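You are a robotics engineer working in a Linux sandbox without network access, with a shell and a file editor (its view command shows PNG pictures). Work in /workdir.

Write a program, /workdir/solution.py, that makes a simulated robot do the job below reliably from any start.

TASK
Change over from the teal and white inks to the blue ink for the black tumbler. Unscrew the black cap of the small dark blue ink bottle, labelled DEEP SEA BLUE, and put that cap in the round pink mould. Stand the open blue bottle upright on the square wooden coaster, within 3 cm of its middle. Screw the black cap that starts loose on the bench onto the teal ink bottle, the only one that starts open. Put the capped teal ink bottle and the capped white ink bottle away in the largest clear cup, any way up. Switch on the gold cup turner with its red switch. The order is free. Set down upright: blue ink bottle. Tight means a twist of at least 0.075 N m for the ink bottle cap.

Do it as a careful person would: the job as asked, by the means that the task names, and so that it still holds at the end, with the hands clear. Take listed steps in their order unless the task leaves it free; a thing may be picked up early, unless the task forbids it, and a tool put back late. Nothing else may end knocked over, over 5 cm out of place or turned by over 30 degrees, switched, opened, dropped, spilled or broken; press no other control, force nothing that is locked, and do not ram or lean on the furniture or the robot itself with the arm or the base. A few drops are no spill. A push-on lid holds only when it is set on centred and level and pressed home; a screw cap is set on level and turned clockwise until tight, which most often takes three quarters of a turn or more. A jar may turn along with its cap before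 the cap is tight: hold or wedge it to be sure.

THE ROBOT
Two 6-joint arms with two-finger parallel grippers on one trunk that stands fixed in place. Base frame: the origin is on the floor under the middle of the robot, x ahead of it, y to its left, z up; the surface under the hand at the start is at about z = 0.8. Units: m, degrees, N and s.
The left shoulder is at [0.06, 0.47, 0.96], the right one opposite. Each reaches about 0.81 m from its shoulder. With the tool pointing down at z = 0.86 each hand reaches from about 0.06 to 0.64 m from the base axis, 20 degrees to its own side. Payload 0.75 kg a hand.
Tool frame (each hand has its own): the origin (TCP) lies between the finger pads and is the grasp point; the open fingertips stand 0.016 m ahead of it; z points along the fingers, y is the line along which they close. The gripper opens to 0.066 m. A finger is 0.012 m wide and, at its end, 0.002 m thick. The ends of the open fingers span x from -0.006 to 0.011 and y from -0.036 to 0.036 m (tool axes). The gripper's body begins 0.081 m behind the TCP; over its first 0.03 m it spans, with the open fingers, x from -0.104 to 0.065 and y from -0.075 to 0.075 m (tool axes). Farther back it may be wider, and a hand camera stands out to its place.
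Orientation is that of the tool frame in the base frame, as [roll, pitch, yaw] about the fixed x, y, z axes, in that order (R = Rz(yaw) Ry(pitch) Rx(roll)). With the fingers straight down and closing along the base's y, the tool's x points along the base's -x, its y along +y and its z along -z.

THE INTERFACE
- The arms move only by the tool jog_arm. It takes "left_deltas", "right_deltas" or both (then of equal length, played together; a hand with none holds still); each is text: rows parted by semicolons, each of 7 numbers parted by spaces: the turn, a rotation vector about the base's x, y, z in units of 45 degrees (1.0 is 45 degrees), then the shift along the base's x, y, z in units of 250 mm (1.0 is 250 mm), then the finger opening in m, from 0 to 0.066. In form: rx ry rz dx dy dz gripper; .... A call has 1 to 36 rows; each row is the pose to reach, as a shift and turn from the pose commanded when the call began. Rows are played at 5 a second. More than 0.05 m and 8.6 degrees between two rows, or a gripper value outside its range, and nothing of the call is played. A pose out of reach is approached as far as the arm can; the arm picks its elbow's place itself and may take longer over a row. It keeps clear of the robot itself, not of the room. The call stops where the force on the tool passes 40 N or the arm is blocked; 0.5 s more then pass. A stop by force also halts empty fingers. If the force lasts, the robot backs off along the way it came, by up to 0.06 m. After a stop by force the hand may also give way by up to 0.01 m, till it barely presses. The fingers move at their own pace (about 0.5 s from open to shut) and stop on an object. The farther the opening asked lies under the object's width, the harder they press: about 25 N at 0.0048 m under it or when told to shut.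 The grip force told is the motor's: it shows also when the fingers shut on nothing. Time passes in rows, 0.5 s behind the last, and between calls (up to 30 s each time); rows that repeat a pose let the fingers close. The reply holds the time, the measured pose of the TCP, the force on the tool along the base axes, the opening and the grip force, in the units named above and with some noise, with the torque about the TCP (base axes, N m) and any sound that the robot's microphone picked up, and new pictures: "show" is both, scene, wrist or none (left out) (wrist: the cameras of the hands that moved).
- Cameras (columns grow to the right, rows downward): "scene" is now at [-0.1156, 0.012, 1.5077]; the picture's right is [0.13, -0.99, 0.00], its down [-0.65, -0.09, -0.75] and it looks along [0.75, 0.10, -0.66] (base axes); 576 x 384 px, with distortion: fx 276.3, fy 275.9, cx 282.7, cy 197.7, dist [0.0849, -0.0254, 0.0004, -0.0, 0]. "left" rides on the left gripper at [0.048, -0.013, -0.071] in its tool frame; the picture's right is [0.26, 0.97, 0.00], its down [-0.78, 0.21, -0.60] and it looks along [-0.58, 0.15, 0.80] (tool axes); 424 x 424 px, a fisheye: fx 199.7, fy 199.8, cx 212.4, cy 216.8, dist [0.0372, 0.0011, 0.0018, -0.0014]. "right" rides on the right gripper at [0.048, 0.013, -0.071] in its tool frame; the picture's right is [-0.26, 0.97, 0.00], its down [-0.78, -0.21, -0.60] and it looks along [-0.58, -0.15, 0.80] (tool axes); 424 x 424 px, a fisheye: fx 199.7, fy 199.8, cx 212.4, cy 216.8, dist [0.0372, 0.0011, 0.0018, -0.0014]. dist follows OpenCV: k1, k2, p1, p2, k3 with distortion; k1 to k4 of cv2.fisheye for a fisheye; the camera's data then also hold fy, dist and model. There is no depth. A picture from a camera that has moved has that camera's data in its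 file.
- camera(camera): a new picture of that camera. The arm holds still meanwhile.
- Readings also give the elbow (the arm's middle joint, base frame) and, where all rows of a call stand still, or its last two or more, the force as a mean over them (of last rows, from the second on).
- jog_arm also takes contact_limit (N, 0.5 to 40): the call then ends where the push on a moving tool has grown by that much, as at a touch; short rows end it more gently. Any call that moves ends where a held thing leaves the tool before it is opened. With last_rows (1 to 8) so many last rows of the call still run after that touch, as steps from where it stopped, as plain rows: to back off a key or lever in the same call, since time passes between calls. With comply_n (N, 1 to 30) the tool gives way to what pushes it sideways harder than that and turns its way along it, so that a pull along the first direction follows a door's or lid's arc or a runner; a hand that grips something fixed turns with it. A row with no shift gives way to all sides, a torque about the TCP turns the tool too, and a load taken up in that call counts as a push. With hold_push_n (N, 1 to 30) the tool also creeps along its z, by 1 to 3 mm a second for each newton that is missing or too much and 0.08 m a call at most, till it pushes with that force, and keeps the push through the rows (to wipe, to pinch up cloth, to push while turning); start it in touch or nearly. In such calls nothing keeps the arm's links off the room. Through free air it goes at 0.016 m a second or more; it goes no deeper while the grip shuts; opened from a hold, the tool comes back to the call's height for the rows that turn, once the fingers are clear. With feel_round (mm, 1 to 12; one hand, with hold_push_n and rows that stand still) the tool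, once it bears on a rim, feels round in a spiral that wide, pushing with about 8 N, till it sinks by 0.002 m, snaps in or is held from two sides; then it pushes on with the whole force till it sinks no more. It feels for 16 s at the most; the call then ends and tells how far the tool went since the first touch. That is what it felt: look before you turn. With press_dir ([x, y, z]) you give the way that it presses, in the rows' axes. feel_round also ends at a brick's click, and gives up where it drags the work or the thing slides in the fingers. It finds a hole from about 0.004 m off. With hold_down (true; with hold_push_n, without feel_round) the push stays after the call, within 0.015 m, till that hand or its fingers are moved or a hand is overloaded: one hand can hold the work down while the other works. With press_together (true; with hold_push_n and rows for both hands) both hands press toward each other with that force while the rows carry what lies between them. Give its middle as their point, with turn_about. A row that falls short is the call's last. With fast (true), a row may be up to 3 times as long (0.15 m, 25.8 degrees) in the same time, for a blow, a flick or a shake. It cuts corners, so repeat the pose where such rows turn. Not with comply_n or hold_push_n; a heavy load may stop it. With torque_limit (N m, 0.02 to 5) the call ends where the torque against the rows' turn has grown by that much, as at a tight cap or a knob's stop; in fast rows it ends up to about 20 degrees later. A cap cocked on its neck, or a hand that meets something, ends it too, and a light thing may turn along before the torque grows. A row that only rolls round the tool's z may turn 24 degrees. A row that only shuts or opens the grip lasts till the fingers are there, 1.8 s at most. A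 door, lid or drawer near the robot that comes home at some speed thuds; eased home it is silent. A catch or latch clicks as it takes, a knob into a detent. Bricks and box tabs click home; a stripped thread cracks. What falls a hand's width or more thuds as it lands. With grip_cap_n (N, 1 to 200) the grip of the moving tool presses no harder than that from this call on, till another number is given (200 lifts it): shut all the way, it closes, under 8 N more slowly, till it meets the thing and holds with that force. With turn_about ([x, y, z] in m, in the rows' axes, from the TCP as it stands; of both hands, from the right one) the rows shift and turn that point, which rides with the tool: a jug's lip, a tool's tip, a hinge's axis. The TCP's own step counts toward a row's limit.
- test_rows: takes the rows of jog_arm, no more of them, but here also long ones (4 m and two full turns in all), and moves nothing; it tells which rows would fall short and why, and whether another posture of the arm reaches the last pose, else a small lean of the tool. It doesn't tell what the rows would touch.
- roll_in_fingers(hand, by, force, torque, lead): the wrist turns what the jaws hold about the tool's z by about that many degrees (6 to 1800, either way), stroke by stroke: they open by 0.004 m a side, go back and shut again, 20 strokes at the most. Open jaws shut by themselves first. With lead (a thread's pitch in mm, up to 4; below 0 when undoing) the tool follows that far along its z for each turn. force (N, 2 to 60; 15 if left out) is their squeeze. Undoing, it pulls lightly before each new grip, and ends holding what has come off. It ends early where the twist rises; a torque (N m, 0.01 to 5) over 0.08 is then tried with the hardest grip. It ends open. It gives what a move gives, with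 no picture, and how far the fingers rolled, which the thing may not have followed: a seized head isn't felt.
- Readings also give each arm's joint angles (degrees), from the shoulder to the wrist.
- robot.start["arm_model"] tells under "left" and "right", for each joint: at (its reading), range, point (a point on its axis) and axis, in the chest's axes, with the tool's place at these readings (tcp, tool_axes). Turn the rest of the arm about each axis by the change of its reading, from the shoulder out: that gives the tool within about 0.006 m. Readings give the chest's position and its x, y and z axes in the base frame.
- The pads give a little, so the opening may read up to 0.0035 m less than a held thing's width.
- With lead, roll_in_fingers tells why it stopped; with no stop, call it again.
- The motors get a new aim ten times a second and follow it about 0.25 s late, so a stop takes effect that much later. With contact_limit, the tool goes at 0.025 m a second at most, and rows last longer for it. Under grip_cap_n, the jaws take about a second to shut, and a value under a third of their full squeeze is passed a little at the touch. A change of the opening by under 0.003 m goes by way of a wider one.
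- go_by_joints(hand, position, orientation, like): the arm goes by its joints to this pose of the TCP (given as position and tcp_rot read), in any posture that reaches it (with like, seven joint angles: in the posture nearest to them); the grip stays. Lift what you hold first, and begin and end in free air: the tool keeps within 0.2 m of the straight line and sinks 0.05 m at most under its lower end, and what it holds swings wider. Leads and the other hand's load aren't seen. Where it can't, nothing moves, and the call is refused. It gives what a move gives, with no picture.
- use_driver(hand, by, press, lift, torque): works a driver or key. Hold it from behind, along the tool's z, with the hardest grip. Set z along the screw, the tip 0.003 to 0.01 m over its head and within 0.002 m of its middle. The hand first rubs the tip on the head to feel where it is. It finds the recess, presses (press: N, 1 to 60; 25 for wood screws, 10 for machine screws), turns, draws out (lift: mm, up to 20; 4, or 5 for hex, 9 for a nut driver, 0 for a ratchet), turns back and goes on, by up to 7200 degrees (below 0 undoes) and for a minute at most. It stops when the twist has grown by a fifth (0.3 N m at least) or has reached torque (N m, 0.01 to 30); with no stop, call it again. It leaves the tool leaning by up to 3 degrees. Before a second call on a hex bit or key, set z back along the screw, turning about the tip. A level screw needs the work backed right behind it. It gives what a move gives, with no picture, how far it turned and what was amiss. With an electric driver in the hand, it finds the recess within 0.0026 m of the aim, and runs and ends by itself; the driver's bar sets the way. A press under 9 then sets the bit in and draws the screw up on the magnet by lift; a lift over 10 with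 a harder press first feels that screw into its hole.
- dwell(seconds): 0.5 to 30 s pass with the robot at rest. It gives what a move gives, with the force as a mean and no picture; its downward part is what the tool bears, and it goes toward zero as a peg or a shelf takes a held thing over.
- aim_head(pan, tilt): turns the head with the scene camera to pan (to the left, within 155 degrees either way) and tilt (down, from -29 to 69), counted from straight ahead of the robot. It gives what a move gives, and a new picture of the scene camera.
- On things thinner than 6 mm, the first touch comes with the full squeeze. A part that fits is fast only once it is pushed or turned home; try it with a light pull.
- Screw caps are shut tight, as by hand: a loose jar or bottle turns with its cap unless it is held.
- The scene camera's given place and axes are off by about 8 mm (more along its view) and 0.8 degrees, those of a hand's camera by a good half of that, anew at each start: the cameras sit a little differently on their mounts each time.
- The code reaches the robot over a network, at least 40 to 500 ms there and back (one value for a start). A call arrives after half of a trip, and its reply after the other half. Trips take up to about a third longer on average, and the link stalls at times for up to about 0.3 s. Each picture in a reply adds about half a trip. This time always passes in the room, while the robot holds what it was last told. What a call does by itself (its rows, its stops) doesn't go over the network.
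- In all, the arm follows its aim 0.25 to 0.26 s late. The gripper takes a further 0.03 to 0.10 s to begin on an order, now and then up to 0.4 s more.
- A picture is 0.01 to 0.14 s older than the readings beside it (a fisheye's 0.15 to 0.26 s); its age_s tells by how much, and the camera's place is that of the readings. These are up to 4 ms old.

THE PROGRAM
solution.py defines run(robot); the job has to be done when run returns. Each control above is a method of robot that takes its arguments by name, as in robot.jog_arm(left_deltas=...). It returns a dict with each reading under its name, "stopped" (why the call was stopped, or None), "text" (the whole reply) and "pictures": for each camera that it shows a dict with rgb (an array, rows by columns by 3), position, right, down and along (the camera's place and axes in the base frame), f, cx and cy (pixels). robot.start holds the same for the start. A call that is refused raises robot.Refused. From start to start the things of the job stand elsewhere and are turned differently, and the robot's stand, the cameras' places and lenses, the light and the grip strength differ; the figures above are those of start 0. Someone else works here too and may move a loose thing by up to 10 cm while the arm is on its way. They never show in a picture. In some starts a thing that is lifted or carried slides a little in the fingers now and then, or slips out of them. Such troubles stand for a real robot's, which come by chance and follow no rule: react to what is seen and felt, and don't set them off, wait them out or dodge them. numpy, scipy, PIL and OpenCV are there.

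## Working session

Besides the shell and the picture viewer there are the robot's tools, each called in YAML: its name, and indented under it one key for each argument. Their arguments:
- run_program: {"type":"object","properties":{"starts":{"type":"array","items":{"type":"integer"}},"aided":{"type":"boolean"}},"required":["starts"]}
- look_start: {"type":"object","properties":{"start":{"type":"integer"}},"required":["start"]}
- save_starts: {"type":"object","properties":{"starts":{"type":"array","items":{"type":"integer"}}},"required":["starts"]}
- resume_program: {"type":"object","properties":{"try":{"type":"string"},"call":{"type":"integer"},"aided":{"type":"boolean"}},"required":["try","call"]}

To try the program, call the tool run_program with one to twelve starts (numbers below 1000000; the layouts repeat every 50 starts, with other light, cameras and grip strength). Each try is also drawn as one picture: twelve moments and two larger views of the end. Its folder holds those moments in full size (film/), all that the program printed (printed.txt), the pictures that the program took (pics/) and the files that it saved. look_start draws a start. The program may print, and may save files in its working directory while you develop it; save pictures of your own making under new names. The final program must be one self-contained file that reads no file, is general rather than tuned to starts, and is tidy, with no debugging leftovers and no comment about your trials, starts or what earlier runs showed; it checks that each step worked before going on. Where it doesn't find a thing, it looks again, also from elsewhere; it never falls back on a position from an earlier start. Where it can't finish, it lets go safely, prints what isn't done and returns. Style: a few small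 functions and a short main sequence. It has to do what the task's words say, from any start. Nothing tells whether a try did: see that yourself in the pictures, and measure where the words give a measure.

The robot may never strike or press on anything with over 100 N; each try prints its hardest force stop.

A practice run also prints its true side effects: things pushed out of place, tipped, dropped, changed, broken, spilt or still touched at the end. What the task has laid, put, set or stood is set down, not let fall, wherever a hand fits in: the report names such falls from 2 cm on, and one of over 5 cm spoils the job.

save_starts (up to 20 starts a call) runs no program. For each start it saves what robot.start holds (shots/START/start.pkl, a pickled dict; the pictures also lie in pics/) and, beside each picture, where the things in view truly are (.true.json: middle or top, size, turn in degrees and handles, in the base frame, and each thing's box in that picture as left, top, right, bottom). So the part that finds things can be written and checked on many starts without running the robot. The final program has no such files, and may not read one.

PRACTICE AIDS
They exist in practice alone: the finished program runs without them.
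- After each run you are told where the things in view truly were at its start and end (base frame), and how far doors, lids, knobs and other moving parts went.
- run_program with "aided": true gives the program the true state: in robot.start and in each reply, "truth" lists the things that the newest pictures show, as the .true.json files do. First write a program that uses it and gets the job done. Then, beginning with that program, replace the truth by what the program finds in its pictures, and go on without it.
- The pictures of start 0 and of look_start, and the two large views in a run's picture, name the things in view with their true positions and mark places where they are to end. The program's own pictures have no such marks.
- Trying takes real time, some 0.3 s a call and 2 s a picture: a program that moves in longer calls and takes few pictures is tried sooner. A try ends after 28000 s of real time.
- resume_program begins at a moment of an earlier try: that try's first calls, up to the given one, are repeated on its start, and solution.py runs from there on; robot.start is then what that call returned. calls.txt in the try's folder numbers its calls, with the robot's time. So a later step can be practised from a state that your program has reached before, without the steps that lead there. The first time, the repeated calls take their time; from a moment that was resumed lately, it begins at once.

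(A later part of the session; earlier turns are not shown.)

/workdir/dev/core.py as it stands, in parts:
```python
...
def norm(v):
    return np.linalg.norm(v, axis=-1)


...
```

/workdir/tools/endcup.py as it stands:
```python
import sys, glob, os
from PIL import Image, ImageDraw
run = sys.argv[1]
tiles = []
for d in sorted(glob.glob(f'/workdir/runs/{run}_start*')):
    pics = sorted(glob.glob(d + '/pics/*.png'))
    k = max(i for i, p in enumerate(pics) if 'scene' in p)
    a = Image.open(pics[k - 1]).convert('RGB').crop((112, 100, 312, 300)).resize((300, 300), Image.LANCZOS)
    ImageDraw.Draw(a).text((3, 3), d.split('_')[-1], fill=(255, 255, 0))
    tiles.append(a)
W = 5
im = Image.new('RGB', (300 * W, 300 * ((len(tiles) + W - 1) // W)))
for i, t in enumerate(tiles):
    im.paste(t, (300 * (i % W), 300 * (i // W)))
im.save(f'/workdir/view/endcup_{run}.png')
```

run_program:
  starts: [2001,2002,2004,2005,2006,2008,2009,2011,2013,2014,2016,2017]

```text
start 2001: the program ran to its end; ended at 503 s after 279 calls; force stops 0; side effects: none; picture: runs/042_start2001/film.png
truly, at the start (base frame, m): blue ink bottle middle [0.3, -0.1, 0.843], turned -90.0 degrees; coaster mould middle [0.306, -0.224, 0.807], turned 2.0 degrees; wooden coaster middle [0.448, -0.167, 0.806], turned 90.0 degrees; teal ink bottle middle [0.362, -0.01, 0.843], turned 66.0 degrees; large mixing cup middle [0.413, 0.185, 0.845], turned 74.0 degrees; white ink bottle middle [0.3, 0.25, 0.843], turned -90.0 degrees; turner switch middle [0.65, 0.254, 0.941], turned to -12.0 degrees (shut -12.0, open 12.0); ink bottle cap middle [0.3, 0.25, 0.873], turned -90.0 degrees; ink bottle cap middle [0.32, 0.13, 0.817], turned -90.0 degrees; ink bottle cap middle [0.596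, -0.479, 0.873], turned -91.0 degrees; ink bottle cap middle [0.596, -0.429, 0.873], turned -69.0 degrees; ink bottle cap middle [0.3, -0.1, 0.873], turned -90.0 degrees; ink bottle cap middle [0.597, -0.373, 0.873], turned -89.0 degrees; mixing cup middle [0.515, 0.37, 0.833], turned -94.0 degrees; yellow ink bottle middle [0.596, -0.479, 0.843], turned -91.0 degrees; drive socket middle [0.65, 0.203, 0.896], turned to 0.0 degrees (shut 0.0, open 360.0)
truly, at the end (base frame, m): blue ink bottle middle [0.442, -0.168, 0.855], turned -42.0 degrees; coaster mould middle [0.307, -0.224, 0.807], turned 2.0 degrees; wooden coaster middle [0.448, -0.167, 0.806], turned 90.0 degrees; teal ink bottle middle [0.434, 0.193, 0.847], turned 24.0 degrees; large mixing cup middle [0.422, 0.181, 0.845], turned 75.0 degrees; white ink bottle middle [0.412, 0.169, 0.847], turned -84.0 degrees; turner switch middle [0.65, 0.254, 0.941], turned to 12.0 degrees (shut -12.0, open 12.0); mixing cup middle [0.525, 0.455, 0.833], turned -108.0 degrees; mixing cup middle [0.515, 0.37, 0.833], turned -94.0 degrees; ink bottle cap middle [0.596, -0.479, 0.873], turned -91.0 degrees; ink bottle cap middle [0.299, -0.224, 0.821], turned -162.0 degrees; ink bottle cap middle [0.596, -0.429, 0.873], turned -69.0 degrees; ink bottle cap middle [0.434, 0.193, 0.877], turned -109.0 degrees; sponge middle [0.52, 0.61, 0.816]; ink bottle cap middle [0.597, -0.373, 0.873], turned -89.0 degrees; ink bottle cap middle [0.412, 0.169, 0.877], turned -84.0 degrees
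truly, parts that move: turner switch turns from -12 (shut) to 12 (open) degrees: -12 at the start, -12 to 12 on the way, 12 at the end; drive socket turns from 0 (shut) to 360 (open) degrees: 0 at the start, 0 to 91.9 on the way, 91.9 at the end

start 2002: the program ran to its end; ended at 440 s after 281 calls; force stops 0; side effects: none; picture: runs/042_start2002/film.png
truly, at the start (base frame, m): blue ink bottle middle [0.3, -0.1, 0.843], turned -90.0 degrees; coaster mould middle [0.255, -0.237, 0.807], turned -176.0 degrees; wooden coaster middle [0.414, -0.278, 0.806], turned 74.0 degrees; teal ink bottle middle [0.444, 0.056, 0.843], turned 59.0 degrees; large mixing cup middle [0.401, 0.185, 0.845], turned -41.0 degrees; white ink bottle middle [0.3, 0.25, 0.843], turned -90.0 degrees; turner switch middle [0.65, 0.254, 0.941], turned to -12.0 degrees (shut -12.0, open 12.0); ink bottle cap middle [0.3, 0.25, 0.873], turned -90.0 degrees; ink bottle cap middle [0.32, 0.13, 0.817], turned -90.0 degrees; ink bottle cap middle [0.596, -0.479, 0.873], turned -91.0 degrees; ink bottle cap middle [0.596, -0.429, 0.873], turned -69.0 degrees; ink bottle cap middle [0.597, -0.373, 0.873], turned -89.0 degrees; mixing cup middle [0.515, 0.37, 0.833], turned -94.0 degrees; ink bottle cap middle [0.3, -0.1, 0.873], turned -90.0 degrees; yellow ink bottle middle [0.596, -0.479, 0.843], turned -91.0 degrees; orange ink bottle middle [0.596, -0.429, 0.843], turned -69.0 degrees
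truly, at the end (base frame, m): blue ink bottle middle [0.402, -0.284, 0.855], turned -59.0 degrees; coaster mould middle [0.255, -0.237, 0.807], turned -176.0 degrees; wooden coaster middle [0.414, -0.278, 0.806], turned 74.0 degrees; teal ink bottle middle [0.419, 0.196, 0.847], turned -2.0 degrees; large mixing cup middle [0.407, 0.185, 0.845], turned -42.0 degrees; white ink bottle middle [0.398, 0.175, 0.847], turned -95.0 degrees; turner switch middle [0.65, 0.254, 0.941], turned to 12.0 degrees (shut -12.0, open 12.0); mixing cup middle [0.525, 0.455, 0.833], turned -108.0 degrees; mixing cup middle [0.515, 0.37, 0.833], turned -94.0 degrees; ink bottle cap middle [0.25, -0.239, 0.821], turned -166.0 degrees; ink bottle cap middle [0.419, 0.196, 0.877], turned -91.0 degrees; ink bottle cap middle [0.596, -0.479, 0.873], turned -91.0 degrees; ink bottle cap middle [0.596, -0.429, 0.873], turned -69.0 degrees; ink bottle cap middle [0.398, 0.175, 0.877], turned -95.0 degrees; sponge middle [0.52, 0.61, 0.816]; ink bottle cap middle [0.597, -0.373, 0.873], turned -89.0 degrees
truly, parts that move: turner switch turns from -12 (shut) to 12 (open) degrees: -12 at the start, -12 to 12 on the way, 12 at the end; drive socket turns from 0 (shut) to 360 (open) degrees: 0 at the start, 0 to 81.7 on the way, 81.7 at the end

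start 2004: the program ran to its end; ended at 518 s after 339 calls; force stops 0; side effects: none; picture: runs/042_start2004/film.png
truly, at the start (base frame, m): blue ink bottle middle [0.3, -0.1, 0.843], turned -90.0 degrees; coaster mould middle [0.296, -0.236, 0.807], turned -8.0 degrees; wooden coaster middle [0.45, -0.22, 0.806], turned -90.0 degrees; teal ink bottle middle [0.343, -0.035, 0.843], turned -95.0 degrees; large mixing cup middle [0.41, 0.196, 0.845], turned -115.0 degrees; white ink bottle middle [0.3, 0.25, 0.843], turned -90.0 degrees; turner switch middle [0.65, 0.254, 0.941], turned to -12.0 degrees (shut -12.0, open 12.0); ink bottle cap middle [0.3, 0.25, 0.873], turned -90.0 degrees; ink bottle cap middle [0.32, 0.13, 0.817], turned -90.0 degrees; ink bottle cap middle [0.3, -0.1, 0.873], turned -90.0 degrees; ink bottle cap middle [0.596, -0.479, 0.873], turned -91.0 degrees; ink bottle cap middle [0.596, -0.429, 0.873], turned -69.0 degrees; ink bottle cap middle [0.597, -0.373, 0.873], turned -89.0 degrees; drive socket middle [0.65, 0.203, 0.896], turned to 0.0 degrees (shut 0.0, open 360.0); mixing cup middle [0.515, 0.37, 0.833], turned -94.0 degrees; yellow ink bottle middle [0.596, -0.479, 0.843], turned -91.0 degrees
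truly, at the end (base frame, m): blue ink bottle middle [0.443, -0.223, 0.855], turned -50.0 degrees; coaster mould middle [0.296, -0.235, 0.807], turned -8.0 degrees; wooden coaster middle [0.45, -0.22, 0.806], turned -90.0 degrees; teal ink bottle middle [0.429, 0.205, 0.847], turned -139.0 degrees; large mixing cup middle [0.419, 0.196, 0.845], turned -116.0 degrees; white ink bottle middle [0.41, 0.184, 0.847], turned -91.0 degrees; turner switch middle [0.65, 0.254, 0.941], turned to 12.0 degrees (shut -12.0, open 12.0); mixing cup middle [0.525, 0.455, 0.833], turned -108.0 degrees; mixing cup middle [0.515, 0.37, 0.833], turned -94.0 degrees; ink bottle cap middle [0.289, -0.238, 0.821], turned -174.0 degrees; ink bottle cap middle [0.429, 0.205, 0.877], turned -126.0 degrees; ink bottle cap middle [0.596, -0.479, 0.873], turned -91.0 degrees; ink bottle cap middle [0.596, -0.429, 0.873], turned -69.0 degrees; ink bottle cap middle [0.41, 0.184, 0.877], turned -91.0 degrees; sponge middle [0.52, 0.61, 0.816]; ink bottle cap middle [0.597, -0.373, 0.873], turned -89.0 degrees
truly, parts that move: turner switch turns from -12 (shut) to 12 (open) degrees: -12 at the start, -12 to 12 on the way, 12 at the end; drive socket turns from 0 (shut) to 360 (open) degrees: 0 at the start, 0 to 80.6 on the way, 80.6 at the end
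put_cap_on_teal: the thread did not take

start 2005: the program ran to its end; ended at 524 s after 328 calls; force stops 0; side effects: none; picture: runs/042_start2005/film.png
truly, at the start (base frame, m): blue ink bottle middle [0.3, -0.15, 0.843], turned -90.0 degrees; coaster mould middle [0.281, -0.427, 0.807], turned -15.0 degrees; wooden coaster middle [0.338, -0.241, 0.806], turned -87.0 degrees; teal ink bottle middle [0.424, -0.134, 0.843], turned 148.0 degrees; large mixing cup middle [0.33, 0.274, 0.845], turned 4.0 degrees; white ink bottle middle [0.3, 0.2, 0.843], turned -90.0 degrees; turner switch middle [0.65, 0.204, 0.941], turned to -12.0 degrees (shut -12.0, open 12.0); ink bottle cap middle [0.3, -0.15, 0.873], turned -90.0 degrees; ink bottle cap middle [0.3, 0.2, 0.873], turned -90.0 degrees; ink bottle cap middle [0.32, 0.08, 0.817], turned -90.0 degrees
truly, at the end (base frame, m): blue ink bottle middle [0.342, -0.236, 0.855], turned -28.0 degrees; coaster mould middle [0.282, -0.428, 0.807], turned -15.0 degrees; wooden coaster middle [0.338, -0.241, 0.806], turned -87.0 degrees; teal ink bottle middle [0.346, 0.282, 0.847], turned 6.0 degrees; large mixing cup middle [0.337, 0.27, 0.845], turned 5.0 degrees; white ink bottle middle [0.33, 0.256, 0.847], turned -93.0 degrees; turner switch middle [0.65, 0.204, 0.941], turned to 12.0 degrees (shut -12.0, open 12.0); ink bottle cap middle [0.282, -0.423, 0.821], turned 166.0 degrees; ink bottle cap middle [0.346, 0.282, 0.877], turned -88.0 degrees; ink bottle cap middle [0.33, 0.256, 0.877], turned -93.0 degrees; mixing cup middle [0.525, 0.405, 0.833], turned -108.0 degrees; sponge middle [0.52, 0.56, 0.816]; ink bottle cap middle [0.596, -0.479, 0.873], turned -69.0 degrees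; mixing cup middle [0.515, 0.32, 0.833], turned -94.0 degrees; ink bottle cap middle [0.596, -0.529, 0.873], turned -91.0 degrees; ink bottle cap middle [0.597, -0.423, 0.873], turned -89.0 degrees
truly, parts that move: turner switch turns from -12 (shut) to 12 (open) degrees: -12 at the start, -12 to 12 on the way, 12 at the end; drive socket turns from 0 (shut) to 360 (open) degrees: 0 at the start, 0 to 81.1 on the way, 81.1 at the end; kitchen scale tare button slides from 0 (shut) to 2 (open) mm: -0 at the start, -0 to -0 on the way, -0 at the end
tighten_teal_cap: the cap did not get tight

start 2006: the program ran to its end; ended at 410 s after 237 calls; force stops 0; side effects: none; picture: runs/042_start2006/film.png
truly, at the start (base frame, m): blue ink bottle middle [0.35, -0.15, 0.843], turned -90.0 degrees; coaster mould middle [0.34, -0.282, 0.807], turned 38.0 degrees; wooden coaster middle [0.485, -0.274, 0.806], turned -3.0 degrees; teal ink bottle middle [0.356, 0.017, 0.843], turned -174.0 degrees; large mixing cup middle [0.475, 0.149, 0.845], turned -29.0 degrees; white ink bottle middle [0.35, 0.2, 0.843], turned -90.0 degrees; ink bottle cap middle [0.35, -0.15, 0.873], turned -90.0 degrees; ink bottle cap middle [0.35, 0.2, 0.873], turned -90.0 degrees; ink bottle cap middle [0.37, 0.08, 0.817], turned -90.0 degrees
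truly, at the end (base frame, m): blue ink bottle middle [0.493, -0.276, 0.855], turned -40.0 degrees; coaster mould middle [0.34, -0.282, 0.807], turned 38.0 degrees; wooden coaster middle [0.485, -0.274, 0.806], turned -3.0 degrees; teal ink bottle middle [0.495, 0.16, 0.847], turned 169.0 degrees; large mixing cup middle [0.482, 0.15, 0.845], turned -31.0 degrees; white ink bottle middle [0.473, 0.137, 0.847], turned -89.0 degrees; turner switch middle [0.7, 0.204, 0.941], turned to 12.0 degrees (shut -12.0, open 12.0); ink bottle cap middle [0.343, -0.286, 0.821], turned -165.0 degrees; mixing cup middle [0.575, 0.405, 0.833], turned -108.0 degrees; sponge middle [0.57, 0.56, 0.816]; mixing cup middle [0.565, 0.32, 0.833], turned -94.0 degrees; ink bottle cap middle [0.645, -0.479, 0.873], turned -69.0 degrees; ink bottle cap middle [0.647, -0.423, 0.873], turned -89.0 degrees; ink bottle cap middle [0.646, -0.529, 0.873], turned -91.0 degrees; used cup middle [0.55, 0.675, 0.833], turned -110.0 degrees; ink bottle cap middle [0.495, 0.16, 0.877], turned 57.0 degrees
truly, parts that move: turner switch turns from -12 (shut) to 12 (open) degrees: -12 at the start, -12 to 12 on the way, 12 at the end; drive socket turns from 0 (shut) to 360 (open) degrees: 0 at the start, 0 to 89 on the way, 89 at the end

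start 2008: the program ran to its end; ended at 688 s after 346 calls; force stops 0; side effects: none; picture: runs/042_start2008/film.png
truly, at the start (base frame, m): blue ink bottle middle [0.35, -0.1, 0.843], turned -90.0 degrees; coaster mould middle [0.381, -0.31, 0.807], turned -179.0 degrees; wooden coaster middle [0.434, -0.177, 0.806], turned -82.0 degrees; teal ink bottle middle [0.391, 0.017, 0.843], turned -103.0 degrees; large mixing cup middle [0.445, 0.13, 0.845], turned 103.0 degrees; white ink bottle middle [0.35, 0.25, 0.843], turned -90.0 degrees; turner switch middle [0.7, 0.254, 0.941], turned to -12.0 degrees (shut -12.0, open 12.0); ink bottle cap middle [0.35, 0.25, 0.873], turned -90.0 degrees; ink bottle cap middle [0.35, -0.1, 0.873], turned -90.0 degrees; ink bottle cap middle [0.37, 0.13, 0.817], turned -90.0 degrees
truly, at the end (base frame, m): blue ink bottle middle [0.436, -0.175, 0.855], turned -35.0 degrees; coaster mould middle [0.382, -0.309, 0.807], turned -179.0 degrees; wooden coaster middle [0.434, -0.176, 0.806], turned -82.0 degrees; teal ink bottle middle [0.462, 0.138, 0.847], turned -156.0 degrees; large mixing cup middle [0.45, 0.128, 0.845], turned 98.0 degrees; white ink bottle middle [0.439, 0.117, 0.847], turned -100.0 degrees; turner switch middle [0.7, 0.254, 0.941], turned to 12.0 degrees (shut -12.0, open 12.0); ink bottle cap middle [0.386, -0.306, 0.821], turned -177.0 degrees; mixing cup middle [0.575, 0.455, 0.833], turned -108.0 degrees; mixing cup middle [0.565, 0.37, 0.833], turned -94.0 degrees; sponge middle [0.57, 0.61, 0.816]; ink bottle cap middle [0.646, -0.479, 0.873], turned -91.0 degrees; ink bottle cap middle [0.646, -0.429, 0.873], turned -69.0 degrees; ink bottle cap middle [0.647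, -0.373, 0.873], turned -89.0 degrees; ink bottle cap middle [0.462, 0.138, 0.877], turned -24.0 degrees; ink bottle cap middle [0.439, 0.117, 0.877], turned -100.0 degrees
truly, parts that move: turner switch turns from -12 (shut) to 12 (open) degrees: -12 at the start, -12 to 12 on the way, 12 at the end; drive socket turns from 0 (shut) to 360 (open) degrees: 0 at the start, 0 to 92.3 on the way, 92.3 at the end; kitchen scale tare button slides from 0 (shut) to 2 (open) mm: -0 at the start, -0 to -0 on the way, -0 at the end
put_cap_on_teal: the thread did not take

start 2009: the program ran to its end; ended at 425 s after 272 calls; force stops 0; side effects: none; picture: runs/042_start2009/film.png
truly, at the start (base frame, m): blue ink bottle middle [0.3, -0.15, 0.843], turned -90.0 degrees; coaster mould middle [0.264, -0.413, 0.807], turned 25.0 degrees; wooden coaster middle [0.411, -0.261, 0.806], turned 3.0 degrees; teal ink bottle middle [0.407, -0.116, 0.843], turned 42.0 degrees; large mixing cup middle [0.388, 0.257, 0.845], turned 71.0 degrees; white ink bottle middle [0.3, 0.2, 0.843], turned -90.0 degrees; turner switch middle [0.65, 0.204, 0.941], turned to -12.0 degrees (shut -12.0, open 12.0); ink bottle cap middle [0.3, -0.15, 0.873], turned -90.0 degrees; ink bottle cap middle [0.3, 0.2, 0.873], turned -90.0 degrees; ink bottle cap middle [0.32, 0.08, 0.817], turned -90.0 degrees
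truly, at the end (base frame, m): blue ink bottle middle [0.417, -0.258, 0.855], turned -39.0 degrees; coaster mould middle [0.265, -0.413, 0.807], turned 25.0 degrees; wooden coaster middle [0.411, -0.261, 0.806], turned 3.0 degrees; teal ink bottle middle [0.404, 0.27, 0.847], turned 16.0 degrees; large mixing cup middle [0.395, 0.258, 0.845], turned 66.0 degrees; white ink bottle middle [0.388, 0.245, 0.847], turned -91.0 degrees; turner switch middle [0.651, 0.204, 0.941], turned to 12.0 degrees (shut -12.0, open 12.0); ink bottle cap middle [0.266, -0.413, 0.821], turned 171.0 degrees; ink bottle cap middle [0.404, 0.27, 0.877], turned 28.0 degrees; ink bottle cap middle [0.388, 0.245, 0.877], turned -91.0 degrees; mixing cup middle [0.525, 0.405, 0.833], turned -108.0 degrees; sponge middle [0.52, 0.56, 0.816]; mixing cup middle [0.515, 0.32, 0.833], turned -94.0 degrees; ink bottle cap middle [0.595, -0.479, 0.873], turned -69.0 degrees; ink bottle cap middle [0.597, -0.423, 0.873], turned -89.0 degrees; ink bottle cap middle [0.596, -0.529, 0.873], turned -91.0 degrees
truly, parts that move: turner switch turns from -12 (shut) to 12 (open) degrees: -12 at the start, -12 to 12 on the way, 12 at the end; drive socket turns from 0 (shut) to 360 (open) degrees: 0 at the start, 0 to 79.9 on the way, 79.9 at the end; kitchen scale tare button slides from 0 (shut) to 2 (open) mm: -0 at the start, -0 to -0 on the way, -0 at the end

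start 2011: the program ran to its end; ended at 486 s after 271 calls; force stops 0; side effects: none; picture: runs/042_start2011/film.png
truly, at the start (base frame, m): blue ink bottle middle [0.3, -0.1, 0.843], turned -90.0 degrees; coaster mould middle [0.313, -0.249, 0.807], turned 3.0 degrees; wooden coaster middle [0.435, -0.213, 0.806], turned -88.0 degrees; teal ink bottle middle [0.281, 0.0, 0.843], turned -79.0 degrees; large mixing cup middle [0.394, 0.313, 0.845], turned -162.0 degrees; white ink bottle middle [0.3, 0.25, 0.843], turned -90.0 degrees; turner switch middle [0.65, 0.254, 0.941], turned to -12.0 degrees (shut -12.0, open 12.0); ink bottle cap middle [0.3, 0.25, 0.873], turned -90.0 degrees; ink bottle cap middle [0.32, 0.13, 0.817], turned -90.0 degrees; ink bottle cap middle [0.596, -0.479, 0.873], turned -91.0 degrees; ink bottle cap middle [0.596, -0.429, 0.873], turned -69.0 degrees; ink bottle cap middle [0.3, -0.1, 0.873], turned -90.0 degrees; ink bottle cap middle [0.597, -0.373, 0.873], turned -89.0 degrees; mixing cup middle [0.515, 0.37, 0.833], turned -94.0 degrees; yellow ink bottle middle [0.596, -0.479, 0.843], turned -91.0 degrees; orange ink bottle middle [0.596, -0.429, 0.843], turned -69.0 degrees
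truly, at the end (base frame, m): blue ink bottle middle [0.429, -0.216, 0.855], turned -54.0 degrees; coaster mould middle [0.313, -0.249, 0.807], turned 3.0 degrees; wooden coaster middle [0.435, -0.213, 0.806], turned -88.0 degrees; teal ink bottle middle [0.409, 0.324, 0.847], turned -103.0 degrees; large mixing cup middle [0.401, 0.309, 0.845], turned -166.0 degrees; white ink bottle middle [0.394, 0.298, 0.847], turned -87.0 degrees; turner switch middle [0.65, 0.254, 0.941], turned to 12.0 degrees (shut -12.0, open 12.0); ink bottle cap middle [0.409, 0.324, 0.877], turned -113.0 degrees; ink bottle cap middle [0.394, 0.298, 0.877], turned -87.0 degrees; mixing cup middle [0.525, 0.455, 0.833], turned -108.0 degrees; mixing cup middle [0.515, 0.37, 0.833], turned -94.0 degrees; ink bottle cap middle [0.307, -0.25, 0.821], turned -177.0 degrees; ink bottle cap middle [0.596, -0.479, 0.873], turned -91.0 degrees; ink bottle cap middle [0.596, -0.429, 0.873], turned -69.0 degrees; sponge middle [0.52, 0.61, 0.816]; ink bottle cap middle [0.597, -0.373, 0.873], turned -89.0 degrees
truly, parts that move: turner switch turns from -12 (shut) to 12 (open) degrees: -12 at the start, -12 to 12 on the way, 12 at the end; drive socket turns from 0 (shut) to 360 (open) degrees: 0 at the start, 0 to 87.8 on the way, 87.8 at the end; kitchen scale tare button slides from 0 (shut) to 2 (open) mm: -0 at the start, -0 to -0 on the way, -0 at the end

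start 2013: the program ran to its end; ended at 513 s after 286 calls; force stops 0; side effects: none; picture: runs/042_start2013/film.png
truly, at the start (base frame, m): blue ink bottle middle [0.3, -0.1, 0.843], turned -90.0 degrees; coaster mould middle [0.288, -0.194, 0.807], turned 179.0 degrees; wooden coaster middle [0.412, -0.224, 0.806], turned -172.0 degrees; teal ink bottle middle [0.446, -0.03, 0.843], turned 111.0 degrees; large mixing cup middle [0.427, 0.187, 0.845], turned 176.0 degrees; white ink bottle middle [0.3, 0.25, 0.843], turned -90.0 degrees; turner switch middle [0.65, 0.254, 0.941], turned to -12.0 degrees (shut -12.0, open 12.0); ink bottle cap middle [0.3, 0.25, 0.873], turned -90.0 degrees; ink bottle cap middle [0.32, 0.13, 0.817], turned -90.0 degrees; ink bottle cap middle [0.596, -0.479, 0.873], turned -91.0 degrees; ink bottle cap middle [0.596, -0.429, 0.873], turned -69.0 degrees; ink bottle cap middle [0.3, -0.1, 0.873], turned -90.0 degrees; ink bottle cap middle [0.597, -0.373, 0.873], turned -89.0 degrees; mixing cup middle [0.515, 0.37, 0.833], turned -94.0 degrees; yellow ink bottle middle [0.596, -0.479, 0.843], turned -91.0 degrees; orange ink bottle middle [0.596, -0.429, 0.843], turned -69.0 degrees
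truly, at the end (base frame, m): blue ink bottle middle [0.409, -0.226, 0.855], turned -28.0 degrees; coaster mould middle [0.289, -0.193, 0.807], turned 179.0 degrees; wooden coaster middle [0.412, -0.224, 0.806], turned -172.0 degrees; teal ink bottle middle [0.442, 0.198, 0.847], turned 71.0 degrees; large mixing cup middle [0.432, 0.189, 0.845], turned 180.0 degrees; white ink bottle middle [0.423, 0.176, 0.847], turned -82.0 degrees; turner switch middle [0.65, 0.254, 0.941], turned to 12.0 degrees (shut -12.0, open 12.0); mixing cup middle [0.525, 0.455, 0.833], turned -108.0 degrees; mixing cup middle [0.515, 0.37, 0.833], turned -94.0 degrees; ink bottle cap middle [0.596, -0.479, 0.873], turned -91.0 degrees; ink bottle cap middle [0.596, -0.429, 0.873], turned -69.0 degrees; ink bottle cap middle [0.442, 0.198, 0.877], turned -87.0 degrees; sponge middle [0.52, 0.61, 0.816]; ink bottle cap middle [0.597, -0.373, 0.873], turned -89.0 degrees; ink bottle cap middle [0.423, 0.176, 0.877], turned -82.0 degrees; ink bottle cap middle [0.283, -0.195, 0.821], turned -153.0 degrees
truly, parts that move: turner switch turns from -12 (shut) to 12 (open) degrees: -12 at the start, -12 to 12 on the way, 12 at the end; drive socket turns from 0 (shut) to 360 (open) degrees: 0 at the start, 0 to 89.8 on the way, 89.8 at the end

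start 2014: the program ran to its end; ended at 704 s after 346 calls; force stops 0; side effects: none; picture: runs/042_start2014/film.png
truly, at the start (base frame, m): blue ink bottle middle [0.3, -0.1, 0.843], turned -90.0 degrees; coaster mould middle [0.324, -0.237, 0.807], turned -176.0 degrees; wooden coaster middle [0.45, -0.22, 0.806], turned -90.0 degrees; teal ink bottle middle [0.38, 0.024, 0.843], turned 124.0 degrees; large mixing cup middle [0.41, 0.313, 0.845], turned -83.0 degrees; white ink bottle middle [0.3, 0.25, 0.843], turned -90.0 degrees; turner switch middle [0.65, 0.254, 0.941], turned to -12.0 degrees (shut -12.0, open 12.0); ink bottle cap middle [0.3, 0.25, 0.873], turned -90.0 degrees; ink bottle cap middle [0.32, 0.13, 0.817], turned -90.0 degrees; ink bottle cap middle [0.596, -0.479, 0.873], turned -91.0 degrees; ink bottle cap middle [0.596, -0.429, 0.873], turned -69.0 degrees; ink bottle cap middle [0.597, -0.373, 0.873], turned -89.0 degrees; mixing cup middle [0.515, 0.37, 0.833], turned -94.0 degrees; ink bottle cap middle [0.3, -0.1, 0.873], turned -90.0 degrees; yellow ink bottle middle [0.596, -0.479, 0.843], turned -91.0 degrees; orange ink bottle middle [0.596, -0.429, 0.843], turned -69.0 degrees
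truly, at the end (base frame, m): blue ink bottle middle [0.442, -0.225, 0.855], turned -53.0 degrees; coaster mould middle [0.324, -0.237, 0.807], turned -176.0 degrees; wooden coaster middle [0.45, -0.22, 0.806], turned -90.0 degrees; teal ink bottle middle [0.42, 0.322, 0.847], turned 77.0 degrees; large mixing cup middle [0.415, 0.309, 0.845], turned -83.0 degrees; white ink bottle middle [0.409, 0.294, 0.847], turned -75.0 degrees; turner switch middle [0.65, 0.254, 0.941], turned to 12.0 degrees (shut -12.0, open 12.0); ink bottle cap middle [0.42, 0.322, 0.877], turned -72.0 degrees; ink bottle cap middle [0.409, 0.294, 0.877], turned -75.0 degrees; mixing cup middle [0.525, 0.455, 0.833], turned -108.0 degrees; mixing cup middle [0.515, 0.37, 0.833], turned -94.0 degrees; ink bottle cap middle [0.316, -0.241, 0.821], turned -162.0 degrees; ink bottle cap middle [0.596, -0.479, 0.873], turned -91.0 degrees; ink bottle cap middle [0.596, -0.429, 0.873], turned -69.0 degrees; sponge middle [0.52, 0.61, 0.816]; ink bottle cap middle [0.597, -0.373, 0.873], turned -89.0 degrees
truly, parts that move: turner switch turns from -12 (shut) to 12 (open) degrees: -12 at the start, -12 to 12 on the way, 12 at the end; drive socket turns from 0 (shut) to 360 (open) degrees: 0 at the start, 0 to 97.3 on the way, 97.3 at the end
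put_cap_on_teal: the thread did not take

start 2016: the program ran to its end; ended at 431 s after 263 calls; force stops 0; side effects: none; picture: runs/042_start2016/film.png
truly, at the start (base frame, m): blue ink bottle middle [0.3, -0.05, 0.843], turned -90.0 degrees; coaster mould middle [0.269, -0.277, 0.807], turned -69.0 degrees; wooden coaster middle [0.414, -0.275, 0.806], turned -85.0 degrees; teal ink bottle middle [0.281, 0.123, 0.843], turned 171.0 degrees; large mixing cup middle [0.403, 0.406, 0.845], turned 6.0 degrees; white ink bottle middle [0.3, 0.3, 0.843], turned -90.0 degrees; turner switch middle [0.65, 0.304, 0.941], turned to -12.0 degrees (shut -12.0, open 12.0); ink bottle cap middle [0.3, 0.3, 0.873], turned -90.0 degrees; ink bottle cap middle [0.32, 0.18, 0.817], turned -90.0 degrees; mixing cup middle [0.515, 0.42, 0.833], turned -94.0 degrees; ink bottle cap middle [0.596, -0.429, 0.873], turned -91.0 degrees; ink bottle cap middle [0.596, -0.379, 0.873], turned -69.0 degrees; mixing cup middle [0.525, 0.505, 0.833], turned -108.0 degrees; ink bottle cap middle [0.597, -0.323, 0.873], turned -89.0 degrees; drive socket middle [0.65, 0.253, 0.896], turned to 0.0 degrees (shut 0.0, open 360.0); yellow ink bottle middle [0.596, -0.429, 0.843], turned -91.0 degrees
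truly, at the end (base frame, m): blue ink bottle middle [0.411, -0.276, 0.855], turned -52.0 degrees; coaster mould middle [0.269, -0.277, 0.807], turned -69.0 degrees; wooden coaster middle [0.414, -0.275, 0.806], turned -85.0 degrees; teal ink bottle middle [0.413, 0.421, 0.847], turned 149.0 degrees; large mixing cup middle [0.409, 0.406, 0.845], turned 5.0 degrees; white ink bottle middle [0.407, 0.393, 0.847], turned -57.0 degrees; turner switch middle [0.65, 0.304, 0.941], turned to 12.0 degrees (shut -12.0, open 12.0); ink bottle cap middle [0.413, 0.421, 0.877], turned 87.0 degrees; ink bottle cap middle [0.407, 0.393, 0.877], turned -57.0 degrees; mixing cup middle [0.515, 0.42, 0.833], turned -94.0 degrees; ink bottle cap middle [0.264, -0.277, 0.821], turned -176.0 degrees; mixing cup middle [0.525, 0.505, 0.833], turned -108.0 degrees; ink bottle cap middle [0.596, -0.429, 0.873], turned -91.0 degrees; ink bottle cap middle [0.596, -0.379, 0.873], turned -69.0 degrees; ink bottle cap middle [0.597, -0.323, 0.873], turned -89.0 degrees; sponge middle [0.52, 0.66, 0.816]
truly, parts that move: turner switch turns from -12 (shut) to 12 (open) degrees: -12 at the start, -12 to 12 on the way, 12 at the end; drive socket turns from 0 (shut) to 360 (open) degrees: 0 at the start, 0 to 76.3 on the way, 76.3 at the end; kitchen scale tare button slides from 0 (shut) to 2 (open) mm: -0 at the start, -0 to -0 on the way, -0 at the end

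start 2017: the program ran to its end; ended at 671 s after 375 calls; force stops 0; side effects: none; picture: runs/042_start2017/film.png
truly, at the start (base frame, m): blue ink bottle middle [0.3, -0.1, 0.843], turned -90.0 degrees; coaster mould middle [0.253, -0.351, 0.807], turned 40.0 degrees; wooden coaster middle [0.428, -0.333, 0.806], turned 144.0 degrees; teal ink bottle middle [0.429, -0.017, 0.843], turned -162.0 degrees; large mixing cup middle [0.412, 0.174, 0.845], turned -16.0 degrees; white ink bottle middle [0.3, 0.25, 0.843], turned -90.0 degrees; turner switch middle [0.65, 0.254, 0.941], turned to -12.0 degrees (shut -12.0, open 12.0); ink bottle cap middle [0.3, 0.25, 0.873], turned -90.0 degrees; ink bottle cap middle [0.32, 0.13, 0.817], turned -90.0 degrees; ink bottle cap middle [0.596, -0.479, 0.873], turned -91.0 degrees; ink bottle cap middle [0.3, -0.1, 0.873], turned -90.0 degrees; ink bottle cap middle [0.596, -0.429, 0.873], turned -69.0 degrees; ink bottle cap middle [0.597, -0.373, 0.873], turned -89.0 degrees; mixing cup middle [0.515, 0.37, 0.833], turned -94.0 degrees; drive socket middle [0.65, 0.203, 0.896], turned to 0.0 degrees (shut 0.0, open 360.0); yellow ink bottle middle [0.596, -0.479, 0.843], turned -91.0 degrees
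truly, at the end (base frame, m): blue ink bottle middle [0.421, -0.333, 0.855], turned -64.0 degrees; coaster mould middle [0.253, -0.351, 0.807], turned 39.0 degrees; wooden coaster middle [0.428, -0.333, 0.806], turned 145.0 degrees; teal ink bottle middle [0.425, 0.182, 0.847], turned 175.0 degrees; large mixing cup middle [0.415, 0.171, 0.845], turned -16.0 degrees; white ink bottle middle [0.406, 0.16, 0.847], turned -97.0 degrees; turner switch middle [0.65, 0.254, 0.941], turned to 12.0 degrees (shut -12.0, open 12.0); ink bottle cap middle [0.246, -0.35, 0.821], turned 180.0 degrees; mixing cup middle [0.525, 0.455, 0.833], turned -108.0 degrees; mixing cup middle [0.515, 0.37, 0.833], turned -94.0 degrees; ink bottle cap middle [0.596, -0.479, 0.873], turned -91.0 degrees; ink bottle cap middle [0.596, -0.429, 0.873], turned -69.0 degrees; sponge middle [0.52, 0.61, 0.816]; ink bottle cap middle [0.425, 0.182, 0.877], turned -58.0 degrees; ink bottle cap middle [0.597, -0.373, 0.873], turned -89.0 degrees; ink bottle cap middle [0.406, 0.16, 0.877], turned -97.0 degrees
truly, parts that move: turner switch turns from -12 (shut) to 12 (open) degrees: -12 at the start, -12 to 12 on the way, 12 at the end; drive socket turns from 0 (shut) to 360 (open) degrees: 0 at the start, 0 to 82.6 on the way, 82.6 at the end
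put_cap_on_teal: the thread did not take
```

```bash
cd /workdir; cmp solution.py /tmp/final_v2.py && echo "solution.py is v2"; cp /tmp/final_v2.py dev/final_v2.txt; python3 tools/endcup.py 042
python3 - <<'E'
import glob, re
for d in ['038_start36','040_start1024','040_start1027','042_start2004','042_start2008','042_start2014','042_start2017','042_start2001','042_start2005']:
    calls=[l.split() for l in open(f'/workdir/runs/{d}/calls.txt')]
    calls=[(int(c[0]),float(c[1]),c[3]) for c in calls if len(c)>=4 and c[0].isdigit()]
    out=[]
    for i in range(len(calls)-12):
        if calls[i][2]!='camera': continue
        j=i+1
        while calls[j][2]=='jog_arm': j+=1
        if 5<=j-i-1<=9 and calls[j][2]=='camera' and calls[j+1][2]=='jog_arm' and calls[j+2][2]=='camera' and calls[j+3][2]=='jog_arm' and calls[i][0]>150:
            out.append((calls[i][0],[round(calls[k][1]-calls[k-1][1],1) for k in range(i+1,j)]))
    print(d,out)
E
```

```text
solution.py is v2
038_start36 [(212, [1.7, 2.0, 2.1, 1.7, 3.0]), (238, [2.6, 2.3, 2.2, 1.9, 4.3, 1.6])]
040_start1024 [(247, [2.5, 2.3, 1.6, 1.9, 2.0, 4.2, 1.5])]
040_start1027 [(205, [2.6, 2.4, 1.8, 1.7, 2.2, 1.7]), (268, [1.8, 2.4, 1.7, 1.7, 2.3, 1.8, 1.9]), (278, [2.7, 2.3, 2.4, 1.9, 4.3, 1.8])]
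042_start2004 [(171, [1.6, 1.8, 2.2, 1.6, 1.9]), (197, [2.5, 2.3, 1.6, 1.5, 2.2, 1.6]), (238, [1.7, 1.8, 2.2, 1.5, 2.0]), (264, [2.7, 2.2, 2.2, 1.5, 4.2, 1.6])]
042_start2008 [(272, [3.2, 2.6, 2.0, 2.4, 2.1, 4.7, 2.0])]
042_start2014 [(180, [2.3, 2.3, 2.6, 2.0, 2.9]), (206, [3.1, 2.6, 2.0, 2.1, 2.6, 2.0]), (247, [2.2, 2.2, 2.7, 2.1, 2.9]), (273, [3.0, 2.8, 2.7, 2.4, 4.7, 2.1])]
042_start2017 [(289, [2.0, 2.4, 1.9, 1.9, 2.5, 1.9, 2.0, 1.8]), (302, [2.8, 2.4, 2.5, 2.1, 4.4, 1.8])]
042_start2001 [(176, [2.0, 2.1, 2.6, 1.8, 2.2]), (202, [2.8, 2.2, 2.5, 2.2, 4.4, 1.8])]
042_start2005 [(174, [1.6, 1.8, 1.8, 1.6, 1.6]), (200, [2.5, 2.0, 2.2, 1.6, 4.2, 1.6])]
```

View /workdir/view/endcup_042.png

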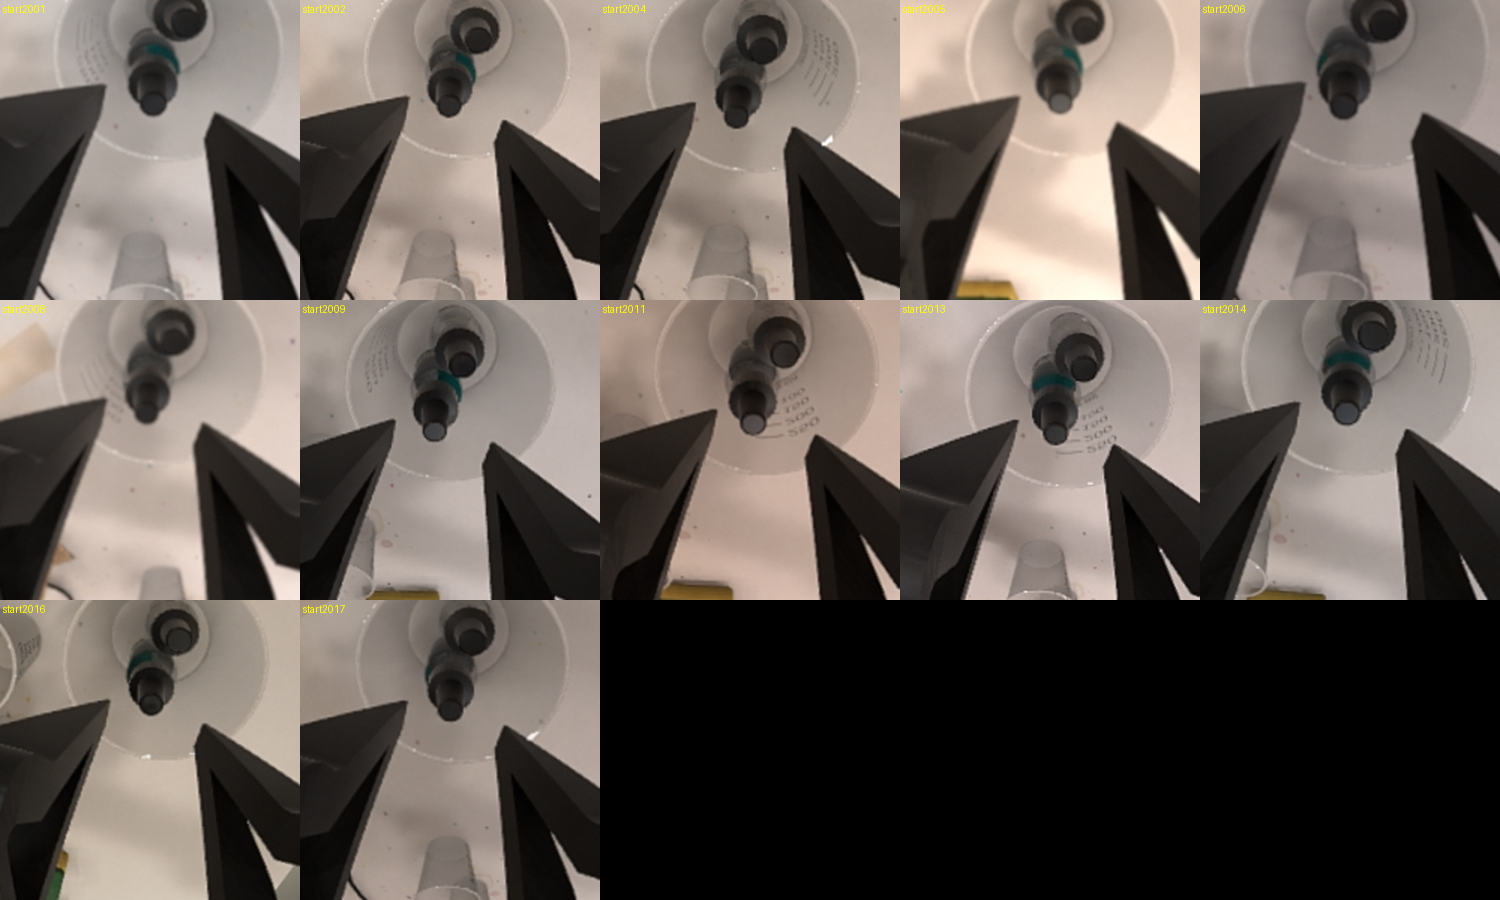

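```bash
cd /workdir; cat > solution.py <<'E'
import numpy as np
def run(robot):
    r = robot.camera(camera='left')
    p = np.array(r['left_position'])
    print('tcp', p, r['left_tcp_rot'], r['left_ft_force'], r['left_gripper_width'])
    for t in r['truth']:
        if np.linalg.norm((np.array(t['centre']) - p)[:2]) < 0.03:
            print(t['name'], t['centre'], 'tilt', t.get('tilt'))
E
```

```text
(no output)
```

resume_program:
  try: "042_start2004"
  call: 202
  aided: true

```text
start 2004: the program crashed; ended at 297 s after 1 calls; force stops 0; side effects: ink teal/cap is still touched; picture: runs/043_start2004/film.png
truly, at the start (base frame, m): blue ink bottle middle [0.3, -0.1, 0.843], turned -90.0 degrees; coaster mould middle [0.296, -0.236, 0.807], turned -8.0 degrees; wooden coaster middle [0.45, -0.22, 0.806], turned -90.0 degrees; teal ink bottle middle [0.343, -0.035, 0.843], turned -95.0 degrees; large mixing cup middle [0.41, 0.196, 0.845], turned -115.0 degrees; white ink bottle middle [0.3, 0.25, 0.843], turned -90.0 degrees; turner switch middle [0.65, 0.254, 0.941], turned to -12.0 degrees (shut -12.0, open 12.0); ink bottle cap middle [0.3, 0.25, 0.873], turned -90.0 degrees; ink bottle cap middle [0.32, 0.13, 0.817], turned -90.0 degrees; ink bottle cap middle [0.3, -0.1, 0.873], turned -90.0 degrees; ink bottle cap middle [0.596, -0.479, 0.873], turned -91.0 degrees; ink bottle cap middle [0.596, -0.429, 0.873], turned -69.0 degrees; ink bottle cap middle [0.597, -0.373, 0.873], turned -89.0 degrees; drive socket middle [0.65, 0.203, 0.896], turned to 0.0 degrees (shut 0.0, open 360.0); mixing cup middle [0.515, 0.37, 0.833], turned -94.0 degrees; yellow ink bottle middle [0.596, -0.479, 0.843], turned -91.0 degrees
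truly, at the end (base frame, m): blue ink bottle middle [0.443, -0.223, 0.855], turned -50.0 degrees; coaster mould middle [0.296, -0.235, 0.807], turned -8.0 degrees; wooden coaster middle [0.45, -0.22, 0.806], turned -90.0 degrees; teal ink bottle middle [0.322, 0.009, 0.843], turned -95.0 degrees; large mixing cup middle [0.411, 0.193, 0.845], turned -115.0 degrees; white ink bottle middle [0.401, 0.181, 0.847], turned -89.0 degrees; turner switch middle [0.65, 0.254, 0.941], turned to -12.0 degrees (shut -12.0, open 12.0); ink bottle cap middle [0.324, 0.005, 0.889], turned -80.0 degrees; ink bottle cap middle [0.401, 0.181, 0.877], turned -89.0 degrees; ink bottle cap middle [0.289, -0.238, 0.821], turned -174.0 degrees; turner arm middle [0.65, 0.045, 0.896], turned 90.0 degrees; black tumbler middle [0.65, -0.065, 0.895], turned 90.0 degrees; cup turner middle [0.649, 0.133, 0.869], turned -90.0 degrees; parchment sheet middle [0.665, -0.111, 0.801], its own corners [[0.502, 0.072, 0.8], [0.524, -0.312, 0.805], [0.829, -0.294, 0.805], [0.806, 0.09, 0.8]], 100% lying open; drive socket middle [0.65, 0.203, 0.896], turned to 0.0 degrees (shut 0.0, open 360.0); ink bottle cap middle [0.596, -0.479, 0.873], turned -91.0 degrees
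truly, parts that move: turner switch turns from -12 (shut) to 12 (open) degrees: -12 at the start, -12 to -12 on the way, -12 at the end; drive socket turns from 0 (shut) to 360 (open) degrees: 0 at the start, 0 to 0 on the way, 0 at the end
Traceback (most recent call last):
  File "solution.py", line 4, in run
    p = np.array(r['left_position'])
                 ~^^^^^^^^^^^^^^^^^
KeyError: 'left_position'
```

resume_program:
  try: "042_start2014"
  call: 211
  aided: true

```text
start 2014: the program crashed; ended at 416 s after 1 calls; force stops 0; side effects: ink teal/cap is still touched; picture: runs/044_start2014/film.png
truly, at the start (base frame, m): blue ink bottle middle [0.3, -0.1, 0.843], turned -90.0 degrees; coaster mould middle [0.324, -0.237, 0.807], turned -176.0 degrees; wooden coaster middle [0.45, -0.22, 0.806], turned -90.0 degrees; teal ink bottle middle [0.38, 0.024, 0.843], turned 124.0 degrees; large mixing cup middle [0.41, 0.313, 0.845], turned -83.0 degrees; white ink bottle middle [0.3, 0.25, 0.843], turned -90.0 degrees; turner switch middle [0.65, 0.254, 0.941], turned to -12.0 degrees (shut -12.0, open 12.0); ink bottle cap middle [0.3, 0.25, 0.873], turned -90.0 degrees; ink bottle cap middle [0.32, 0.13, 0.817], turned -90.0 degrees; ink bottle cap middle [0.596, -0.479, 0.873], turned -91.0 degrees; ink bottle cap middle [0.596, -0.429, 0.873], turned -69.0 degrees; ink bottle cap middle [0.597, -0.373, 0.873], turned -89.0 degrees; mixing cup middle [0.515, 0.37, 0.833], turned -94.0 degrees; ink bottle cap middle [0.3, -0.1, 0.873], turned -90.0 degrees; yellow ink bottle middle [0.596, -0.479, 0.843], turned -91.0 degrees; orange ink bottle middle [0.596, -0.429, 0.843], turned -69.0 degrees
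truly, at the end (base frame, m): blue ink bottle middle [0.442, -0.225, 0.855], turned -53.0 degrees; coaster mould middle [0.324, -0.237, 0.807], turned -176.0 degrees; wooden coaster middle [0.45, -0.22, 0.806], turned -90.0 degrees; teal ink bottle middle [0.365, 0.035, 0.843], turned 123.0 degrees; large mixing cup middle [0.409, 0.308, 0.845], turned -86.0 degrees; white ink bottle middle [0.403, 0.294, 0.847], turned -77.0 degrees; turner switch middle [0.65, 0.254, 0.941], turned to -12.0 degrees (shut -12.0, open 12.0); ink bottle cap middle [0.366, 0.035, 0.882], turned -38.0 degrees; ink bottle cap middle [0.403, 0.294, 0.877], turned -77.0 degrees; ink bottle cap middle [0.316, -0.241, 0.821], turned -162.0 degrees; turner arm middle [0.65, 0.045, 0.896], turned 90.0 degrees; black tumbler middle [0.65, -0.065, 0.895], turned 90.0 degrees; cup turner middle [0.649, 0.133, 0.869], turned -90.0 degrees; drive socket middle [0.65, 0.203, 0.896], turned to 0.0 degrees (shut 0.0, open 360.0); parchment sheet middle [0.665, -0.111, 0.801], its own corners [[0.502, 0.072, 0.8], [0.524, -0.312, 0.805], [0.829, -0.294, 0.805], [0.806, 0.09, 0.8]], 100% lying open; mixing cup middle [0.515, 0.37, 0.833], turned -94.0 degrees
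truly, parts that move: turner switch turns from -12 (shut) to 12 (open) degrees: -12 at the start, -12 to -12 on the way, -12 at the end; drive socket turns from 0 (shut) to 360 (open) degrees: 0 at the start, 0 to 0 on the way, 0 at the end
Traceback (most recent call last):
  File "solution.py", line 4, in run
    p = np.array(r['left_position'])
                 ~^^^^^^^^^^^^^^^^^
KeyError: 'left_position'
```

resume_program:
  try: "040_start1027"
  call: 210
  aided: true

```text
start 1027: the program crashed; ended at 347 s after 1 calls; force stops 0; side effects: ink teal/cap is still touched; picture: runs/045_start1027/film.png
truly, at the start (base frame, m): blue ink bottle middle [0.3, -0.2, 0.843], turned -90.0 degrees; coaster mould middle [0.37, -0.388, 0.807], turned -157.0 degrees; wooden coaster middle [0.433, -0.226, 0.806], turned 97.0 degrees; teal ink bottle middle [0.292, -0.139, 0.843], turned 147.0 degrees; large mixing cup middle [0.402, 0.241, 0.845], turned 151.0 degrees; white ink bottle middle [0.3, 0.15, 0.843], turned -90.0 degrees; turner switch middle [0.65, 0.154, 0.941], turned to -12.0 degrees (shut -12.0, open 12.0); ink bottle cap middle [0.3, 0.15, 0.873], turned -90.0 degrees; ink bottle cap middle [0.3, -0.2, 0.873], turned -90.0 degrees; ink bottle cap middle [0.32, 0.03, 0.817], turned -90.0 degrees
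truly, at the end (base frame, m): blue ink bottle middle [0.44, -0.22, 0.855], turned -19.0 degrees; coaster mould middle [0.371, -0.388, 0.807], turned -157.0 degrees; wooden coaster middle [0.434, -0.226, 0.806], turned 97.0 degrees; teal ink bottle middle [0.241, -0.012, 0.843], turned 160.0 degrees; large mixing cup middle [0.404, 0.24, 0.845], turned 150.0 degrees; white ink bottle middle [0.397, 0.226, 0.847], turned -73.0 degrees; turner switch middle [0.65, 0.154, 0.941], turned to -12.0 degrees (shut -12.0, open 12.0); ink bottle cap middle [0.243, -0.015, 0.889], turned -98.0 degrees; ink bottle cap middle [0.375, -0.381, 0.821], turned 173.0 degrees; ink bottle cap middle [0.597, -0.473, 0.873], turned -89.0 degrees; ink bottle cap middle [0.595, -0.529, 0.873], turned -69.0 degrees; mixing cup middle [0.515, 0.27, 0.833], turned -94.0 degrees; ink bottle cap middle [0.596, -0.579, 0.873], turned -91.0 degrees; red ink bottle middle [0.597, -0.473, 0.843], turned -89.0 degrees; orange ink bottle middle [0.595, -0.529, 0.843], turned -69.0 degrees; cup turner middle [0.649, 0.033, 0.869], turned -90.0 degrees
truly, parts that move: turner switch turns from -12 (shut) to 12 (open) degrees: -12 at the start, -12 to -12 on the way, -12 at the end; drive socket turns from 0 (shut) to 360 (open) degrees: 0 at the start, 0 to 0 on the way, 0 at the end
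Traceback (most recent call last):
  File "solution.py", line 4, in run
    p = np.array(r['left_position'])
                 ~^^^^^^^^^^^^^^^^^
KeyError: 'left_position'
```

```bash
cd /workdir; cp /tmp/final_v2.py solution.py
```

```text
(no output)
```

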